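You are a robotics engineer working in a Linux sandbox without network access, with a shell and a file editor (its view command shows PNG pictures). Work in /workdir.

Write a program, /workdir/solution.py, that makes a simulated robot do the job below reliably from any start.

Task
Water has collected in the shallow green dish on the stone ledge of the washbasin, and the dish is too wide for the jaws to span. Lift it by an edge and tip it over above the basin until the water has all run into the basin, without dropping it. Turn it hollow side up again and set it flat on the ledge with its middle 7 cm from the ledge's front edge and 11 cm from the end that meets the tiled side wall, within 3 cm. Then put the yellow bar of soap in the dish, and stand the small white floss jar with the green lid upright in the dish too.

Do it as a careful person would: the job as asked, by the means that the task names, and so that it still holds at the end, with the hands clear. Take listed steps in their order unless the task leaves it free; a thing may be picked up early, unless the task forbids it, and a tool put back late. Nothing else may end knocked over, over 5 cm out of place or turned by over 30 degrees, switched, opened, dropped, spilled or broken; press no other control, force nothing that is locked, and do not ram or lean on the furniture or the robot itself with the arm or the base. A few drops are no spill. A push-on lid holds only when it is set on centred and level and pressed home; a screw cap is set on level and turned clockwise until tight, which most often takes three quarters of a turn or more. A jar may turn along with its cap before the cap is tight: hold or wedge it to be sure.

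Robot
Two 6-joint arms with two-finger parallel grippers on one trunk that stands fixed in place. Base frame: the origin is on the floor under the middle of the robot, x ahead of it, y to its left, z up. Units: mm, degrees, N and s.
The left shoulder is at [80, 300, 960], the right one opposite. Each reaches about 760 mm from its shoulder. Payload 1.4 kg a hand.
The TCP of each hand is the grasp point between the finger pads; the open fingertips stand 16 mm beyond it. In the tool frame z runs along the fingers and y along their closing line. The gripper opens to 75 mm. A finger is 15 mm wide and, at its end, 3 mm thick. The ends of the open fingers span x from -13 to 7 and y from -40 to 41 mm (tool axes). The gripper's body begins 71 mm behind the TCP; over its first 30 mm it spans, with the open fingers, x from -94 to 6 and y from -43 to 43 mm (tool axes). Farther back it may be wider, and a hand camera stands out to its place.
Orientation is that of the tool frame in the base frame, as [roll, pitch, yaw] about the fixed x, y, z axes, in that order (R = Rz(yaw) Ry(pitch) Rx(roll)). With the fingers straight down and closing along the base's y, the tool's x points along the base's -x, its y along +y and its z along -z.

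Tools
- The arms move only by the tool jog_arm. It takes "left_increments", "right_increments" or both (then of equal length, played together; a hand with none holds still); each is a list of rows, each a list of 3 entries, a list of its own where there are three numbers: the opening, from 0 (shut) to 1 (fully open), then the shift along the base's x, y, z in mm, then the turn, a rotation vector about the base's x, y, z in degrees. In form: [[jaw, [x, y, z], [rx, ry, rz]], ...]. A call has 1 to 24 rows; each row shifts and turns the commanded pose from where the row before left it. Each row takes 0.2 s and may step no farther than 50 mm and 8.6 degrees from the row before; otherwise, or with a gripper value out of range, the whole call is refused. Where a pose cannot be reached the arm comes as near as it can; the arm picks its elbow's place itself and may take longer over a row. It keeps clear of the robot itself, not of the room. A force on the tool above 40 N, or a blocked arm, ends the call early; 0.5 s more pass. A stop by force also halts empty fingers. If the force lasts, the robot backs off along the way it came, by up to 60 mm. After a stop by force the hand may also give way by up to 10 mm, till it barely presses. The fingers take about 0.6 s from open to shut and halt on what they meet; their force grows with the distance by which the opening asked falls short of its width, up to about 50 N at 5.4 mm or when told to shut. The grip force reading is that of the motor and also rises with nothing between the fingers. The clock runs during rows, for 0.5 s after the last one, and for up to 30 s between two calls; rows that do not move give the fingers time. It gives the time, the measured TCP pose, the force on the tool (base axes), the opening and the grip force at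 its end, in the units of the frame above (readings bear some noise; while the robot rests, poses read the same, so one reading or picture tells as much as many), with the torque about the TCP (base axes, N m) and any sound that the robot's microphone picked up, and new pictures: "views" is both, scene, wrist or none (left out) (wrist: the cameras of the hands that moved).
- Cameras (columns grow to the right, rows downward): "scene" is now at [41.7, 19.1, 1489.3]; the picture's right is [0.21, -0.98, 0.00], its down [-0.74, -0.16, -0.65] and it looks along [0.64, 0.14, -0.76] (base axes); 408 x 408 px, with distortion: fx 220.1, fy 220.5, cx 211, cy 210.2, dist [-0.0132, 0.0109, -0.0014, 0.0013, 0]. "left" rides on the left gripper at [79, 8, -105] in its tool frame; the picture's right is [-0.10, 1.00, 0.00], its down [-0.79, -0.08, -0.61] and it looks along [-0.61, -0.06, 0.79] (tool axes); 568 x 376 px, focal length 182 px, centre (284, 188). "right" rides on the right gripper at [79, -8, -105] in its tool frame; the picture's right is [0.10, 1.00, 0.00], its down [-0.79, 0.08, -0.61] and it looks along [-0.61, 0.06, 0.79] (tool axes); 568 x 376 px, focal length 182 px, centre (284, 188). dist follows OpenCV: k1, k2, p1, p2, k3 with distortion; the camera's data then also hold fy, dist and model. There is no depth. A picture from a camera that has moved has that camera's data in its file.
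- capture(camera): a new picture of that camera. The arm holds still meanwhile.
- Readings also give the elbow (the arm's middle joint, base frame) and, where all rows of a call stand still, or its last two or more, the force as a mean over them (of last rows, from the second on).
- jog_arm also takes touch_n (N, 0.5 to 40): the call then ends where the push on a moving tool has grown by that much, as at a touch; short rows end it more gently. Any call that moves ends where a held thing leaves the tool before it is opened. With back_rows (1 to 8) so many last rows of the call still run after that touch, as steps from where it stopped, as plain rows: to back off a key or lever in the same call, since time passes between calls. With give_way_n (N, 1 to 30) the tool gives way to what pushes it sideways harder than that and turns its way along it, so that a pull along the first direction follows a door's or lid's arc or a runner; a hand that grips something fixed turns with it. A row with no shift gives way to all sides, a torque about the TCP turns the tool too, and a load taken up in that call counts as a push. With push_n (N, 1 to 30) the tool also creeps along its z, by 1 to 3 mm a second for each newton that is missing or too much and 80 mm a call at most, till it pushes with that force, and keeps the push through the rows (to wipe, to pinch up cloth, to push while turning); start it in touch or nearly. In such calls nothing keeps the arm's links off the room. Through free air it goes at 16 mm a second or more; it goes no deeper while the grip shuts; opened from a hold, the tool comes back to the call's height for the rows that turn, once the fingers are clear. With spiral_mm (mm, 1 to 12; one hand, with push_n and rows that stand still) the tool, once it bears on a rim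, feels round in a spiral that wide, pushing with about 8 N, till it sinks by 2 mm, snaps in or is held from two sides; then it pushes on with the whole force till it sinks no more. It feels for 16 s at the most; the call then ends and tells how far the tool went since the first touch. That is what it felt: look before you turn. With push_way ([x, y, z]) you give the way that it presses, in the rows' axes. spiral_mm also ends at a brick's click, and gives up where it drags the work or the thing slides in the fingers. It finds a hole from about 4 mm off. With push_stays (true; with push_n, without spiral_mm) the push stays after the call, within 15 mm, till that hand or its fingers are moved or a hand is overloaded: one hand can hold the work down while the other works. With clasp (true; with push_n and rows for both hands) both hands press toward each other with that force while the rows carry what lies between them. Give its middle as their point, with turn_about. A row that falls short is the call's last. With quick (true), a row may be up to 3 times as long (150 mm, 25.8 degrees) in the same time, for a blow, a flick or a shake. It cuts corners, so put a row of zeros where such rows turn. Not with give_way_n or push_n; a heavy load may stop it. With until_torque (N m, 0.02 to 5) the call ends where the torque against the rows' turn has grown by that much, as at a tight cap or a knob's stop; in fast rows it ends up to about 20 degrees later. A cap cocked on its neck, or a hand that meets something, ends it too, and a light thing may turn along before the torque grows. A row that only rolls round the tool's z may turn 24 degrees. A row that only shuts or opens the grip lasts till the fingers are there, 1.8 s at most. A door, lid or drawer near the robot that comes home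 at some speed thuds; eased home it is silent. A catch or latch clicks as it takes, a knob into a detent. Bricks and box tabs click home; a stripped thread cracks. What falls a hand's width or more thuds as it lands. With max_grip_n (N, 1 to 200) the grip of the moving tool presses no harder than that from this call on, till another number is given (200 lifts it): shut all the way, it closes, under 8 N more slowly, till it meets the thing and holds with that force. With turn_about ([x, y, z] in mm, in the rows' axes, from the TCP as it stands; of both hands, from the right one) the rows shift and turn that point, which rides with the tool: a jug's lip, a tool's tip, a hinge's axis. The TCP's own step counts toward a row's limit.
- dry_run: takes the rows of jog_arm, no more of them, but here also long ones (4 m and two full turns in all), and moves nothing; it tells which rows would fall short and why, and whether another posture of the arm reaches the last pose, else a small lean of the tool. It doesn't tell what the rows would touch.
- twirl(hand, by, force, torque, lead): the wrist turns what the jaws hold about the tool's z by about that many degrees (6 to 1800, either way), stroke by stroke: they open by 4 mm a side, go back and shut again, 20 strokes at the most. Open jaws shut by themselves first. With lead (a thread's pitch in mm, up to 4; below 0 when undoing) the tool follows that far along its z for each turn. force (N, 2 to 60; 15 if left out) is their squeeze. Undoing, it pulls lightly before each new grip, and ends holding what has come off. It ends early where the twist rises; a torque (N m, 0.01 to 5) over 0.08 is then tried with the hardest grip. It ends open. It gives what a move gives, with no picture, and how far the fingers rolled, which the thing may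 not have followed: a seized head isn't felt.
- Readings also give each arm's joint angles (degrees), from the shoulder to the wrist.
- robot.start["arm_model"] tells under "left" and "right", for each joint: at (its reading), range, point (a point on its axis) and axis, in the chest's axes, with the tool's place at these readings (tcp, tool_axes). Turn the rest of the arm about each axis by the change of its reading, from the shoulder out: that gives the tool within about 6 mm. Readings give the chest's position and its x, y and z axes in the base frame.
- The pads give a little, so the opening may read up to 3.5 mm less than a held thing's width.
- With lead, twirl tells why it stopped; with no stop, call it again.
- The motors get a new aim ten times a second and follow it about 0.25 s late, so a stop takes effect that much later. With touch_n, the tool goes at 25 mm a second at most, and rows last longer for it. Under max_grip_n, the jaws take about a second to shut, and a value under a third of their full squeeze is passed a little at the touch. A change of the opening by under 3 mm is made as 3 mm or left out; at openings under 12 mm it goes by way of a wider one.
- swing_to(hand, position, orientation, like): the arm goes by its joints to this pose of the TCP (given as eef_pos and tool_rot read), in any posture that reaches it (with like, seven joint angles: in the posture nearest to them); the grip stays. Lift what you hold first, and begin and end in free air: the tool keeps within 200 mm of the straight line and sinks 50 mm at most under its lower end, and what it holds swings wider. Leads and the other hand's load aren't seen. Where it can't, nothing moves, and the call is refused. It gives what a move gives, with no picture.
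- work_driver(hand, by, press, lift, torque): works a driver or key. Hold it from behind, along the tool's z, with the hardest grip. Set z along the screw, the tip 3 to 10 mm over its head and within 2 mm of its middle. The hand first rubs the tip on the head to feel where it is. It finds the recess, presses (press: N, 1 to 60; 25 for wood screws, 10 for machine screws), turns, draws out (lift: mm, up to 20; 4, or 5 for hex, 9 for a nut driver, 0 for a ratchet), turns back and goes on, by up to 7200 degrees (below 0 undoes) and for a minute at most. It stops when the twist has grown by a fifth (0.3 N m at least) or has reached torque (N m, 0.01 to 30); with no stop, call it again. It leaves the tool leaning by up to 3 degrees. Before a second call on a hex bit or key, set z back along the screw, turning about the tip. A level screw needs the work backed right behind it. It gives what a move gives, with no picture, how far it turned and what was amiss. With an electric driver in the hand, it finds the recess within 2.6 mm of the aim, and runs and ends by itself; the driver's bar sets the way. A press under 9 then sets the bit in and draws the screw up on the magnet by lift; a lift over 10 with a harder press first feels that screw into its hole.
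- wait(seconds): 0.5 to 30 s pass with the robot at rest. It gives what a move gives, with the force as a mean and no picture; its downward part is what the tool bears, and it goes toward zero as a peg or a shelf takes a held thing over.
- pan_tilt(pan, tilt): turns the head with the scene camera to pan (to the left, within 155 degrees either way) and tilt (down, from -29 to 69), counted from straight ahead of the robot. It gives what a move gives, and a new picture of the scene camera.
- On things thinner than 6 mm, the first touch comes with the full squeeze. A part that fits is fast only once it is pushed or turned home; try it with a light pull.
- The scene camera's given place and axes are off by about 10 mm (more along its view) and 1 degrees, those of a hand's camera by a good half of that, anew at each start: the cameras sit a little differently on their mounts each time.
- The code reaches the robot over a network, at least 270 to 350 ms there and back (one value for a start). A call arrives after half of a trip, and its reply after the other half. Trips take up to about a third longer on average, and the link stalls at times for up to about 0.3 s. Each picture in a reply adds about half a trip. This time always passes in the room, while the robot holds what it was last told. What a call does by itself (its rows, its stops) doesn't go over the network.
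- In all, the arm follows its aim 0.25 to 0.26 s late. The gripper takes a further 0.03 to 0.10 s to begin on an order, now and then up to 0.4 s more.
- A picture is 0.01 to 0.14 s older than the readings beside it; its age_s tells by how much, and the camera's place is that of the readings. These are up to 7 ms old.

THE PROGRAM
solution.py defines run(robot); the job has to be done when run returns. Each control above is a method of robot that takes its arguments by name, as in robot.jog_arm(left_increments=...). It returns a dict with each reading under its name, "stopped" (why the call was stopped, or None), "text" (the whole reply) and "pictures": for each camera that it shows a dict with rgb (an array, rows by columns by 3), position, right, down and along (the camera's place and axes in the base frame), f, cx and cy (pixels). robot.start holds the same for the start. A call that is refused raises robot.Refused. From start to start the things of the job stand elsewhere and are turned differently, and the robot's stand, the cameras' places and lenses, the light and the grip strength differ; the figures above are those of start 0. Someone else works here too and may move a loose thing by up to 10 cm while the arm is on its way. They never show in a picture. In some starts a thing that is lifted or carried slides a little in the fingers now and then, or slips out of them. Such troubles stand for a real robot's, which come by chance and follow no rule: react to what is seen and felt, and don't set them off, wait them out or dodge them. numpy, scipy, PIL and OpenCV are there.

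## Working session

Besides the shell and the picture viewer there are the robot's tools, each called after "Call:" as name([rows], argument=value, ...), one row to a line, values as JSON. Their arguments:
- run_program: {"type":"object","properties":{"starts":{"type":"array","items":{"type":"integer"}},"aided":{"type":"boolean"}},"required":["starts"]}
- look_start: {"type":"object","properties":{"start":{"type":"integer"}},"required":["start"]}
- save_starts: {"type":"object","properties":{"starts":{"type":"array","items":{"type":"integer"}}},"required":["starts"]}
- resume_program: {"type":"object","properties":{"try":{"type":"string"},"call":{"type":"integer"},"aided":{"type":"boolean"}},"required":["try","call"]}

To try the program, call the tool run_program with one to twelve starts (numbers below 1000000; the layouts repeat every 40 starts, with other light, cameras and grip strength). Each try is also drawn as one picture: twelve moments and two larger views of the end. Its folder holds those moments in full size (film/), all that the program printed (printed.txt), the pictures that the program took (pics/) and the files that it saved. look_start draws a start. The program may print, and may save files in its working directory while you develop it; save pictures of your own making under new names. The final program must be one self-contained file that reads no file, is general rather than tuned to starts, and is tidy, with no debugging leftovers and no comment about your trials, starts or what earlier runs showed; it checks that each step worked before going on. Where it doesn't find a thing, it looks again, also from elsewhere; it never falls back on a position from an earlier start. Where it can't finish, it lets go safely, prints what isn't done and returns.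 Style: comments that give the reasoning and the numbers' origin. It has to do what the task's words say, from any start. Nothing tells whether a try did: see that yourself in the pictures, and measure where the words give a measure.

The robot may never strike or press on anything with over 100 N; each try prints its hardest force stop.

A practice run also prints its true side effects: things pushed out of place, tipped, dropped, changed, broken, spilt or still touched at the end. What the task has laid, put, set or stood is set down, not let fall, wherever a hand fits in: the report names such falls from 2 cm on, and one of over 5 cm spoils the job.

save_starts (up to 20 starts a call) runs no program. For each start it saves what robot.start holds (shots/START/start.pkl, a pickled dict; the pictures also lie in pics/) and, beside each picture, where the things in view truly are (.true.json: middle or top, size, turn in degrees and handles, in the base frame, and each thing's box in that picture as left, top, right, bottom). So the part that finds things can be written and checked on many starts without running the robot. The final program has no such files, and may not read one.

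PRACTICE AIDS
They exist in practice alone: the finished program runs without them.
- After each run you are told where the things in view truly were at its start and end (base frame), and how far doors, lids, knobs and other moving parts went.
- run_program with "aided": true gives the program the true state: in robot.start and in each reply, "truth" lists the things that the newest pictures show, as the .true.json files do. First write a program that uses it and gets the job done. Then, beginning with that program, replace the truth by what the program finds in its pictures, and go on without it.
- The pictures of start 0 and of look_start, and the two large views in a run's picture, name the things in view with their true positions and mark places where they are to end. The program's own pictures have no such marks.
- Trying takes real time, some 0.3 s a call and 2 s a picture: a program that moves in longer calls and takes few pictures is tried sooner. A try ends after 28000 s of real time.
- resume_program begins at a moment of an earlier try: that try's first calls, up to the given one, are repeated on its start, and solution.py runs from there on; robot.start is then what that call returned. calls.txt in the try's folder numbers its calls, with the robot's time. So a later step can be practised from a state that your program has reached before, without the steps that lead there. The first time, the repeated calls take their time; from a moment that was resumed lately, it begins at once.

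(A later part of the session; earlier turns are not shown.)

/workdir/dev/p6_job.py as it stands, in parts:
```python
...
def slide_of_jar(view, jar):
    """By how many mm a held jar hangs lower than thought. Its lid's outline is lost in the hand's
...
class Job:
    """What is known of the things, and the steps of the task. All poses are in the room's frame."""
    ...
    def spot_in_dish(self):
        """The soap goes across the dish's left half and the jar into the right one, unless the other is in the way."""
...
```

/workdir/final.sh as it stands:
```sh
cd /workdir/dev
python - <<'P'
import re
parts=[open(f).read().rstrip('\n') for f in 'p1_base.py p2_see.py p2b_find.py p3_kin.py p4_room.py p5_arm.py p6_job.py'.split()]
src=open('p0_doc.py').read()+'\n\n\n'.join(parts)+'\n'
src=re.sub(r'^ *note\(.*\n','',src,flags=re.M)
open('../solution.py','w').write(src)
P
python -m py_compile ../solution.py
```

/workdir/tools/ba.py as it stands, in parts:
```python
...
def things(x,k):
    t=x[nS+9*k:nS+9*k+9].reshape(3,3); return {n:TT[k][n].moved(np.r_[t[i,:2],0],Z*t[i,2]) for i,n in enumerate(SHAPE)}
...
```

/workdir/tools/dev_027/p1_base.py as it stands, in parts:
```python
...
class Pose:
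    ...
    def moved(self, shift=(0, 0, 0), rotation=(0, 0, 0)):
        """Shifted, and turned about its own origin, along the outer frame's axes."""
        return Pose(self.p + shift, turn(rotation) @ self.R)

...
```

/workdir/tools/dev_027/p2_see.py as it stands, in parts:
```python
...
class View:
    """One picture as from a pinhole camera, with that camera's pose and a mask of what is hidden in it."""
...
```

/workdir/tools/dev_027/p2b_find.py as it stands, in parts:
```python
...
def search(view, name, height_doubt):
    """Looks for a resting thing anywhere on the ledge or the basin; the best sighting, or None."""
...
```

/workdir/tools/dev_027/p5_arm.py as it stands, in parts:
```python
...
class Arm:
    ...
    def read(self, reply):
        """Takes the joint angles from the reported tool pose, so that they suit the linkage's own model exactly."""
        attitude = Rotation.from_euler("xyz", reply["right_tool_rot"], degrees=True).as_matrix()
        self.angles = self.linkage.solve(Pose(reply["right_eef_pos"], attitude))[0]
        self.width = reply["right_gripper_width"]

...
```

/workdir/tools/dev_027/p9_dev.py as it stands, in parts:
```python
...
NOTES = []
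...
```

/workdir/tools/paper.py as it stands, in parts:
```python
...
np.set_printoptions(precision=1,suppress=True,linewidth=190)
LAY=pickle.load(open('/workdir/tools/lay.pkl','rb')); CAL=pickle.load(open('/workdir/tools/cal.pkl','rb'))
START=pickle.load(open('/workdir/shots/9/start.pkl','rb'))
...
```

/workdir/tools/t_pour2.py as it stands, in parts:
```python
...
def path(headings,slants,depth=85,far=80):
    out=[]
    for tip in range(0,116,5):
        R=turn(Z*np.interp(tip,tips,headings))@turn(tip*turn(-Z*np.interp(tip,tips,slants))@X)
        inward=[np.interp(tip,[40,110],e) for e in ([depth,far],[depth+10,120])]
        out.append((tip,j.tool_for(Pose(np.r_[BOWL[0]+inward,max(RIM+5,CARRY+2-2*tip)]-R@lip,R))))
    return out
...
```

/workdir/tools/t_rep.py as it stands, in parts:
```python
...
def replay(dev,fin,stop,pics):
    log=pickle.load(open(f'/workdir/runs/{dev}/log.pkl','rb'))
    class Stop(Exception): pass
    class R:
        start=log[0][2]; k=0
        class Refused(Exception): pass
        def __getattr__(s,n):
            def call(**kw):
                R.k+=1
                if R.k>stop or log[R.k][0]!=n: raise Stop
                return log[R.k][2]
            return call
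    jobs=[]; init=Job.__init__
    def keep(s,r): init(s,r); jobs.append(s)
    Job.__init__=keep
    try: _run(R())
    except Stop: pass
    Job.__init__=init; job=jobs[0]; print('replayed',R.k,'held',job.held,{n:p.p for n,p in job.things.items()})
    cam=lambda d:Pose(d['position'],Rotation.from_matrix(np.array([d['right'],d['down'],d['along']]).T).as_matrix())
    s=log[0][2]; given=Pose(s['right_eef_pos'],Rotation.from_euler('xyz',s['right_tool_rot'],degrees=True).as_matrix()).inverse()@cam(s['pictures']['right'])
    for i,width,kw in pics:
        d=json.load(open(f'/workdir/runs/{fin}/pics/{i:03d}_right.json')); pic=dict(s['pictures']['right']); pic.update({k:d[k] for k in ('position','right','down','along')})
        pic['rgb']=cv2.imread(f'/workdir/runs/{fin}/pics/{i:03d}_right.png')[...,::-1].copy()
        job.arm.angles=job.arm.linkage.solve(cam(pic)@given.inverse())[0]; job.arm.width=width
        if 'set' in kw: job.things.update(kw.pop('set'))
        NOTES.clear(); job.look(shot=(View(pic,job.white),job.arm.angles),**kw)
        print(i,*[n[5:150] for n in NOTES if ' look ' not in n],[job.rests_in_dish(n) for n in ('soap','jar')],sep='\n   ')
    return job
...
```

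```bash
cd /workdir/tools; grep -E "choose jar|hold jar|spot" /workdir/runs/031_start90034/notes.txt | cut -c1-110; python - <<'EOF'
import sys; sys.path.insert(0,'/workdir/tools')
import t_rep
from t_rep import *
import re
k=int(re.search(r'\[(\d+)\] hold jar',open('/workdir/runs/031_start90034/notes.txt').read())[1])
Job.back_off=lambda s:None
job=replay('031_start90034','030_start90034',k,[])
s=job.robot.start
for i in (93,99,102):
    pic=dict(s['pictures']['right']); pic['rgb']=cv2.imread(f'/workdir/runs/030_start90034/pics/{i:03d}_right.png')[...,::-1].copy()
    v=View(pic,job.white); v.pose=job.arm.mount; print(i,slide_of_jar(v,job.as_taken))
for dy in (0,-4,-8,-12):
    keep=job.things['soap']; job.things['soap']=keep.moved(Y*dy); NOTES.clear()
    try: job.spot_in_dish()
    except Setback: pass
    print(dy,job.things['soap'].p,NOTES); job.things['soap']=keep
EOF
```

```text
[54] spot [ 0. 20.  3.] -0.00 11.45
[57] spot [ 0. 20.  3.] -0.00 11.45
[66] choose jar (21.00 [ 0.   0.  22.8] 38.00 15.00 38.76)
[74] hold jar [-0.   0.   0.6] [0. 0. 0.] 1 30.70
[74] spot [-20. -44.   3.] -0.00 1.71
[77] hold jar [-0.   0.   0.6] [0. 0. 0.] 1 30.70
[77] spot [  0. -44.   3.] -0.00 2.72
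replayed 75 held jar {'dish': array([ 77.6, 108.5, 747.5]), 'soap': array([ 92.2, 119.9, 748.9])}
93 1.3999999999999986
99 1.3999999999999986
102 1.3999999999999986
0 [ 92.2 119.9 748.9] ['[-1] spot [-20. -44.   3.] -0.00 1.71']
-4 [ 92.2 115.9 748.9] ['[-1] spot [-20. -44.   3.] -0.00 -2.13']
-8 [ 92.2 111.9 748.9] ['[-1] spot [0. 4. 3.] -0.00 -5.48']
-12 [ 92.2 107.9 748.9] ['[-1] spot [0. 0. 3.] -0.00 -5.28']
```

```bash
cd /workdir; sh final.sh; diff tools/final_027.py solution.py; awk 'length>120' solution.py; grep -n -E "note\(|pickle|open\(|truth" solution.py; md5sum solution.py
```

```text
976c976,977
<         """Whether a thing was seen lying flat or standing upright inside the walls (52 and 77 mm out, 4 for error)."""
---
>         """Whether a thing was seen lying flat or standing upright inside the walls (52 and 77 mm out, 4 for error).
>         The front wall hides its near end, which can make it seem up to 14 mm farther back than it is."""
980c981,982
<         return bool(np.all(np.abs(local(SHAPE[name])[:, :2]) < [56, 81]) and local.p[2] < DISH_FLOOR + 8)
---
>         points = local(SHAPE[name])[:, :2]
>         return bool(np.all(([-56, -81] < points) & (points < [56 + 14, 81])) and local.p[2] < DISH_FLOOR + 10)
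782bef36a7668fb5e1091d5fb8df2111  solution.py
```

Call:
run_program(starts=[123424,234594,345609,456797,567806,678901,789019,890135,901202,112358,132135,314171])

```text
start 123424: the program ran to its end; ended at 173 s after 86 calls; force stops 0; side effects: none; picture: runs/032_start123424/film.png
truly, at the start (base frame, mm): laundry tablet dish middle [666.0, -195.0, 760.0], turned 90.0 degrees; wash basin middle [713.0, 243.0, 615.0], turned 0.0 degrees; vanity ledge top [750.0, -140.0, 748.0], turned 0.0 degrees; laundry soap bar middle [664.0, 25.0, 813.0], turned 5.0 degrees; floss jar middle [546.0, 23.0, 818.0], turned -55.0 degrees; toothbrush middle [802.0, 365.0, 809.0], turned 92.0 degrees; basin tap lever middle [826.0, 243.0, 898.0], turned to -0.0 degrees (shut 0.0, open 28.0); teal hand towel middle [698.0, 603.0, 766.0], its own corners [[543.0, 515.0, 747.0], [558.0, 515.0, 762.0], [561.0, 489.0, 754.0], [543.0, 521.0, 781.0]], 28% lying open; toothbrush middle [822.0, 385.0, 809.0], turned 86.0 degrees
truly, at the end (base frame, mm): laundry tablet dish middle [635.0, -172.0, 760.0], turned 90.0 degrees; wash basin middle [713.0, 243.0, 615.0], turned 0.0 degrees; vanity ledge top [750.0, -140.0, 748.0], turned 0.0 degrees; laundry soap bar middle [639.0, -154.0, 765.0], turned -4.0 degrees; floss jar middle [619.0, -213.0, 770.0], turned -70.0 degrees
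truly, parts that move: basin tap lever turns from 0 (shut) to 28 (open) degrees: -0 at the start, -0 to -0 on the way, -0 at the end; hand wash pump slides from 0 (shut) to 13 (open) mm: -0 at the start, -0 to -0 on the way, -0 at the end
Done.

start 234594: the program ran to its end; ended at 169 s after 83 calls; force stops 0; side effects: none; picture: runs/032_start234594/film.png
truly, at the start (base frame, mm): laundry tablet dish middle [644.0, -184.0, 760.0], turned 90.0 degrees; wash basin middle [713.0, 243.0, 615.0], turned 0.0 degrees; vanity ledge top [750.0, -140.0, 748.0], turned 0.0 degrees; laundry soap bar middle [535.0, 30.0, 813.0], turned -2.0 degrees; floss jar middle [486.0, 96.0, 818.0], turned -161.0 degrees; toothbrush middle [802.0, 365.0, 809.0], turned 92.0 degrees; basin tap lever middle [826.0, 243.0, 898.0], turned to -0.0 degrees (shut 0.0, open 28.0); toothbrush middle [822.0, 385.0, 809.0], turned 86.0 degrees; teal hand towel middle [698.0, 603.0, 766.0], its own corners [[543.0, 515.0, 747.0], [558.0, 515.0, 762.0], [561.0, 489.0, 754.0], [543.0, 521.0, 781.0]], 28% lying open
truly, at the end (base frame, mm): laundry tablet dish middle [634.0, -172.0, 760.0], turned 90.0 degrees; wash basin middle [713.0, 243.0, 615.0], turned 0.0 degrees; vanity ledge top [750.0, -140.0, 748.0], turned 0.0 degrees; laundry soap bar middle [636.0, -149.0, 765.0], turned 0.0 degrees; floss jar middle [635.0, -214.0, 770.0], turned 176.0 degrees
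truly, parts that move: basin tap lever turns from 0 (shut) to 28 (open) degrees: -0 at the start, -0 to -0 on the way, -0 at the end; hand wash pump slides from 0 (shut) to 13 (open) mm: -0 at the start, -0 to -0 on the way, -0 at the end
Done.

start 345609: the program ran to its end; ended at 207 s after 104 calls; force stops 0; side effects: none; picture: runs/032_start345609/film.png
truly, at the start (base frame, mm): laundry tablet dish middle [607.0, -177.0, 760.0], turned 90.0 degrees; wash basin middle [713.0, 243.0, 615.0], turned 0.0 degrees; vanity ledge top [750.0, -140.0, 748.0], turned 0.0 degrees; laundry soap bar middle [721.0, 29.0, 813.0], turned -11.0 degrees; floss jar middle [542.0, 36.0, 818.0], turned -36.0 degrees; toothbrush middle [802.0, 365.0, 809.0], turned 92.0 degrees; basin tap lever middle [826.0, 243.0, 898.0], turned to -0.0 degrees (shut 0.0, open 28.0); toothbrush middle [822.0, 385.0, 809.0], turned 86.0 degrees; teal hand towel middle [698.0, 603.0, 766.0], its own corners [[543.0, 515.0, 747.0], [558.0, 515.0, 762.0], [561.0, 489.0, 754.0], [543.0, 521.0, 781.0]], 28% lying open
truly, at the end (base frame, mm): laundry tablet dish middle [630.0, -170.0, 760.0], turned 90.0 degrees; wash basin middle [713.0, 243.0, 615.0], turned 0.0 degrees; vanity ledge top [750.0, -140.0, 748.0], turned 0.0 degrees; laundry soap bar middle [633.0, -144.0, 765.0], turned -5.0 degrees; floss jar middle [613.0, -204.0, 770.0], turned -51.0 degrees
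truly, parts that move: basin tap lever turns from 0 (shut) to 28 (open) degrees: -0 at the start, -0 to -0 on the way, -0 at the end; hand wash pump slides from 0 (shut) to 13 (open) mm: -0 at the start, -0 to -0 on the way, -0 at the end
Done.

start 456797: the program ran to its end; ended at 180 s after 85 calls; force stops 0; side effects: none; picture: runs/032_start456797/film.png
truly, at the start (base frame, mm): laundry tablet dish middle [733.0, -196.0, 760.0], turned 90.0 degrees; wash basin middle [713.0, 243.0, 615.0], turned 0.0 degrees; vanity ledge top [750.0, -140.0, 748.0], turned 0.0 degrees; laundry soap bar middle [622.0, 34.0, 813.0], turned -2.0 degrees; floss jar middle [478.0, 19.0, 818.0], turned -9.0 degrees; toothbrush middle [802.0, 365.0, 809.0], turned 92.0 degrees; basin tap lever middle [826.0, 243.0, 898.0], turned to -0.0 degrees (shut 0.0, open 28.0); toothbrush middle [822.0, 385.0, 809.0], turned 86.0 degrees; teal hand towel middle [698.0, 603.0, 766.0], its own corners [[543.0, 515.0, 747.0], [558.0, 515.0, 762.0], [561.0, 489.0, 754.0], [543.0, 521.0, 781.0]], 28% lying open
truly, at the end (base frame, mm): laundry tablet dish middle [635.0, -170.0, 760.0], turned 89.0 degrees; wash basin middle [713.0, 243.0, 615.0], turned 0.0 degrees; vanity ledge top [750.0, -140.0, 748.0], turned 0.0 degrees; laundry soap bar middle [643.0, -145.0, 765.0], turned 1.0 degrees; floss jar middle [639.0, -205.0, 770.0], turned -17.0 degrees
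truly, parts that move: basin tap lever turns from 0 (shut) to 28 (open) degrees: -0 at the start, -0 to -0 on the way, -0 at the end; hand wash pump slides from 0 (shut) to 13 (open) mm: -0 at the start, -0 to -0 on the way, -0 at the end
Done.

start 567806: the program ran to its end; ended at 215 s after 105 calls; force stops 0; side effects: none; picture: runs/032_start567806/film.png
truly, at the start (base frame, mm): laundry tablet dish middle [673.0, -68.0, 760.0], turned 90.0 degrees; wash basin middle [713.0, 293.0, 615.0], turned 0.0 degrees; vanity ledge top [750.0, -90.0, 748.0], turned 0.0 degrees; laundry soap bar middle [601.0, 74.0, 813.0], turned -6.0 degrees; floss jar middle [488.0, 126.0, 818.0], turned -90.0 degrees; basin tap lever middle [826.0, 293.0, 898.0], turned to -0.0 degrees (shut 0.0, open 28.0); toothbrush middle [802.0, 415.0, 809.0], turned 92.0 degrees
truly, at the end (base frame, mm): laundry tablet dish middle [633.0, -121.0, 760.0], turned 90.0 degrees; wash basin middle [713.0, 293.0, 615.0], turned 0.0 degrees; vanity ledge top [750.0, -90.0, 748.0], turned 0.0 degrees; laundry soap bar middle [640.0, -98.0, 765.0], turned -1.0 degrees; floss jar middle [637.0, -162.0, 770.0], turned -123.0 degrees
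truly, parts that move: basin tap lever turns from 0 (shut) to 28 (open) degrees: -0 at the start, -0 to -0 on the way, -0 at the end; hand wash pump slides from 0 (shut) to 13 (open) mm: -0 at the start, -0 to -0 on the way, -0 at the end
Done.

start 678901: the program ran to its end; ended at 189 s after 92 calls; force stops 0; side effects: none; picture: runs/032_start678901/film.png
truly, at the start (base frame, mm): laundry tablet dish middle [621.0, -85.0, 760.0], turned 90.0 degrees; wash basin middle [713.0, 293.0, 615.0], turned 0.0 degrees; vanity ledge top [750.0, -90.0, 748.0], turned 0.0 degrees; laundry soap bar middle [613.0, 77.0, 813.0], turned 166.0 degrees; floss jar middle [478.0, 169.0, 818.0], turned -159.0 degrees; basin tap lever middle [826.0, 293.0, 898.0], turned to -0.0 degrees (shut 0.0, open 28.0); toothbrush middle [802.0, 415.0, 809.0], turned 92.0 degrees
truly, at the end (base frame, mm): laundry tablet dish middle [635.0, -117.0, 760.0], turned 90.0 degrees; wash basin middle [713.0, 293.0, 615.0], turned 0.0 degrees; vanity ledge top [750.0, -90.0, 748.0], turned 0.0 degrees; laundry soap bar middle [643.0, -93.0, 765.0], turned 175.0 degrees; floss jar middle [618.0, -153.0, 770.0], turned 167.0 degrees
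truly, parts that move: basin tap lever turns from 0 (shut) to 28 (open) degrees: -0 at the start, -0 to -0 on the way, -0 at the end; hand wash pump slides from 0 (shut) to 13 (open) mm: -0 at the start, -0 to -0 on the way, -0 at the end
Done.

start 789019: the program ran to its end; ended at 196 s after 96 calls; force stops 0; side effects: none; picture: runs/032_start789019/film.png
truly, at the start (base frame, mm): laundry tablet dish middle [706.0, -145.0, 760.0], turned 90.0 degrees; wash basin middle [713.0, 293.0, 615.0], turned 0.0 degrees; vanity ledge top [750.0, -90.0, 748.0], turned 0.0 degrees; laundry soap bar middle [689.0, 77.0, 813.0], turned 176.0 degrees; floss jar middle [484.0, 125.0, 818.0], turned -104.0 degrees; basin tap lever middle [826.0, 293.0, 898.0], turned to -0.0 degrees (shut 0.0, open 28.0); toothbrush middle [802.0, 415.0, 809.0], turned 92.0 degrees
truly, at the end (base frame, mm): laundry tablet dish middle [633.0, -119.0, 760.0], turned 90.0 degrees; wash basin middle [713.0, 293.0, 615.0], turned 0.0 degrees; vanity ledge top [750.0, -90.0, 748.0], turned 0.0 degrees; laundry soap bar middle [639.0, -92.0, 765.0], turned 176.0 degrees; floss jar middle [635.0, -154.0, 770.0], turned -120.0 degrees
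truly, parts that move: basin tap lever turns from 0 (shut) to 28 (open) degrees: -0 at the start, -0 to -0 on the way, -0 at the end; hand wash pump slides from 0 (shut) to 13 (open) mm: -0 at the start, -0 to -0 on the way, -0 at the end
Done.

start 890135: the program ran to its end; ended at 184 s after 94 calls; force stops 0; side effects: none; picture: runs/032_start890135/film.png
truly, at the start (base frame, mm): laundry tablet dish middle [656.0, -31.0, 760.0], turned 90.0 degrees; wash basin middle [713.0, 293.0, 615.0], turned 0.0 degrees; vanity ledge top [750.0, -90.0, 748.0], turned 0.0 degrees; laundry soap bar middle [630.0, 75.0, 813.0], turned 0.0 degrees; floss jar middle [500.0, 84.0, 818.0], turned -16.0 degrees; basin tap lever middle [826.0, 293.0, 898.0], turned to -0.0 degrees (shut 0.0, open 28.0); toothbrush middle [802.0, 415.0, 809.0], turned 92.0 degrees
truly, at the end (base frame, mm): laundry tablet dish middle [636.0, -118.0, 760.0], turned 90.0 degrees; wash basin middle [713.0, 293.0, 615.0], turned 0.0 degrees; vanity ledge top [750.0, -90.0, 748.0], turned 0.0 degrees; laundry soap bar middle [636.0, -95.0, 765.0], turned -1.0 degrees; floss jar middle [638.0, -161.0, 770.0], turned -39.0 degrees
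truly, parts that move: basin tap lever turns from 0 (shut) to 28 (open) degrees: -0 at the start, -0 to -0 on the way, -0 at the end; hand wash pump slides from 0 (shut) to 13 (open) mm: -0 at the start, -0 to -0 on the way, -0 at the end
Done.

start 901202: the program ran to its end; ended at 188 s after 94 calls; force stops 0; side effects: none; picture: runs/032_start901202/film.png
truly, at the start (base frame, mm): laundry tablet dish middle [628.0, -103.0, 760.0], turned 90.0 degrees; wash basin middle [713.0, 243.0, 615.0], turned 0.0 degrees; vanity ledge top [750.0, -140.0, 748.0], turned 0.0 degrees; laundry soap bar middle [683.0, 29.0, 813.0], turned -176.0 degrees; floss jar middle [551.0, 34.0, 818.0], turned 46.0 degrees; toothbrush middle [802.0, 365.0, 809.0], turned 92.0 degrees; basin tap lever middle [826.0, 243.0, 898.0], turned to -0.0 degrees (shut 0.0, open 28.0); toothbrush middle [822.0, 385.0, 809.0], turned 86.0 degrees; teal hand towel middle [698.0, 603.0, 766.0], its own corners [[543.0, 515.0, 747.0], [558.0, 515.0, 762.0], [561.0, 489.0, 754.0], [543.0, 521.0, 781.0]], 28% lying open
truly, at the end (base frame, mm): laundry tablet dish middle [636.0, -170.0, 760.0], turned 90.0 degrees; wash basin middle [713.0, 243.0, 615.0], turned 0.0 degrees; vanity ledge top [750.0, -140.0, 748.0], turned 0.0 degrees; laundry soap bar middle [643.0, -143.0, 765.0], turned 179.0 degrees; floss jar middle [614.0, -207.0, 770.0], turned 31.0 degrees
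truly, parts that move: basin tap lever turns from 0 (shut) to 28 (open) degrees: -0 at the start, -0 to -0 on the way, -0 at the end; hand wash pump slides from 0 (shut) to 13 (open) mm: -0 at the start, -0 to -0 on the way, -0 at the end
Done.

start 112358: the program ran to its end; ended at 194 s after 95 calls; force stops 0; side effects: none; picture: runs/032_start112358/film.png
truly, at the start (base frame, mm): laundry tablet dish middle [675.0, -46.0, 760.0], turned 90.0 degrees; wash basin middle [713.0, 293.0, 615.0], turned 0.0 degrees; vanity ledge top [750.0, -90.0, 748.0], turned 0.0 degrees; laundry soap bar middle [694.0, 75.0, 813.0], turned -178.0 degrees; floss jar middle [549.0, 68.0, 818.0], turned 155.0 degrees; basin tap lever middle [826.0, 293.0, 898.0], turned to -0.0 degrees (shut 0.0, open 28.0); toothbrush middle [802.0, 415.0, 809.0], turned 92.0 degrees
truly, at the end (base frame, mm): laundry tablet dish middle [632.0, -116.0, 760.0], turned 90.0 degrees; wash basin middle [713.0, 293.0, 615.0], turned 0.0 degrees; vanity ledge top [750.0, -90.0, 748.0], turned 0.0 degrees; laundry soap bar middle [641.0, -89.0, 765.0], turned 176.0 degrees; floss jar middle [635.0, -153.0, 770.0], turned 140.0 degrees
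truly, parts that move: basin tap lever turns from 0 (shut) to 28 (open) degrees: -0 at the start, -0 to -0 on the way, -0 at the end; hand wash pump slides from 0 (shut) to 13 (open) mm: -0 at the start, -0 to -0 on the way, -0 at the end
Done.

start 132135: the program ran to its end; ended at 190 s after 94 calls; force stops 0; side effects: none; picture: runs/032_start132135/film.png
truly, at the start (base frame, mm): laundry tablet dish middle [656.0, -31.0, 760.0], turned 90.0 degrees; wash basin middle [713.0, 293.0, 615.0], turned 0.0 degrees; vanity ledge top [750.0, -90.0, 748.0], turned 0.0 degrees; laundry soap bar middle [630.0, 75.0, 813.0], turned 0.0 degrees; floss jar middle [500.0, 84.0, 818.0], turned -16.0 degrees; basin tap lever middle [826.0, 293.0, 898.0], turned to -0.0 degrees (shut 0.0, open 28.0); toothbrush middle [802.0, 415.0, 809.0], turned 92.0 degrees
truly, at the end (base frame, mm): laundry tablet dish middle [639.0, -118.0, 760.0], turned 90.0 degrees; wash basin middle [713.0, 293.0, 615.0], turned 0.0 degrees; vanity ledge top [750.0, -90.0, 748.0], turned 0.0 degrees; laundry soap bar middle [638.0, -93.0, 765.0], turned -4.0 degrees; floss jar middle [617.0, -154.0, 770.0], turned -31.0 degrees
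truly, parts that move: basin tap lever turns from 0 (shut) to 28 (open) degrees: -0 at the start, -0 to -0 on the way, -0 at the end; hand wash pump slides from 0 (shut) to 13 (open) mm: -0 at the start, -0 to -0 on the way, -0 at the end
Done.

start 314171: the program ran to its end; ended at 192 s after 95 calls; force stops 0; side effects: none; picture: runs/032_start314171/film.png
truly, at the start (base frame, mm): laundry tablet dish middle [770.0, -139.0, 760.0], turned 90.0 degrees; wash basin middle [763.0, 243.0, 615.0], turned 0.0 degrees; vanity ledge top [800.0, -140.0, 748.0], turned 0.0 degrees; laundry soap bar middle [680.0, 25.0, 813.0], turned 0.0 degrees; floss jar middle [526.0, 22.0, 818.0], turned -75.0 degrees
truly, at the end (base frame, mm): laundry tablet dish middle [687.0, -169.0, 760.0], turned 89.0 degrees; wash basin middle [763.0, 243.0, 615.0], turned 0.0 degrees; vanity ledge top [800.0, -140.0, 748.0], turned 0.0 degrees; laundry soap bar middle [690.0, -146.0, 765.0], turned -9.0 degrees; floss jar middle [690.0, -210.0, 770.0], turned -92.0 degrees
truly, parts that move: hand wash pump slides from 0 (shut) to 13 (open) mm: -0 at the start, -0 to -0 on the way, -0 at the end; basin tap lever turns from 0 (shut) to 28 (open) degrees: -0 at the start, -0 to -0 on the way, -0 at the end
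Done.
```

```bash
cd /workdir/runs; python - <<'EOF'
import cv2,numpy as np,glob
ims=[]
for run in sorted(glob.glob('032_*')):
    im=cv2.imread(sorted(glob.glob(run+'/pics/*_right.png'))[-1])[::-1,::-1][185:305,230:410]
    im=cv2.resize(im,(315,210),interpolation=cv2.INTER_CUBIC); cv2.putText(im,run[9:],(4,16),cv2.FONT_HERSHEY_SIMPLEX,.5,(0,0,255),2); ims.append(im)
cv2.imwrite('/workdir/view/a.png',np.vstack([np.hstack(ims[k:k+4]) for k in range(0,12,4)]))
EOF
md5sum /workdir/solution.py; grep -n -i -E "#.*(trial|earlier run|practice|todo|debug)" /workdir/solution.py; grep -n "print(" /workdir/solution.py
```

```text
782bef36a7668fb5e1091d5fb8df2111  /workdir/solution.py
1454:            print(f"{title}: {setback}")
1463:            print(f"withdrawing: {setback}")
1467:    print("Done." if finished else "Not done: " + "; ".join(undone) + ".")
```

View /workdir/view/a.png

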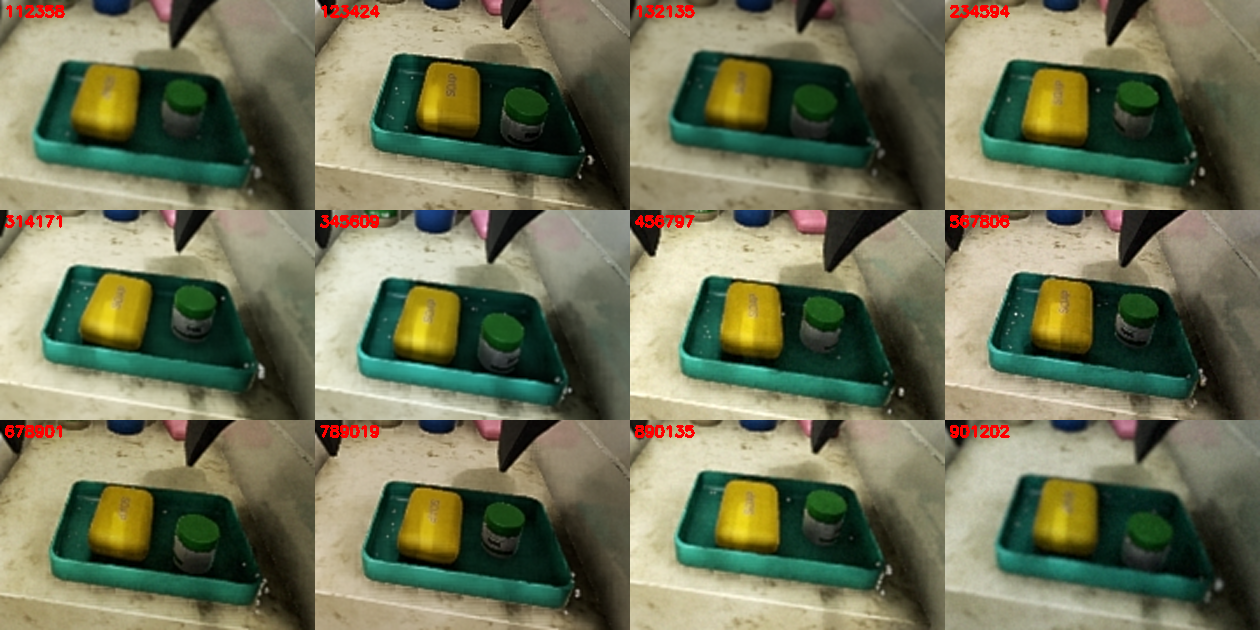

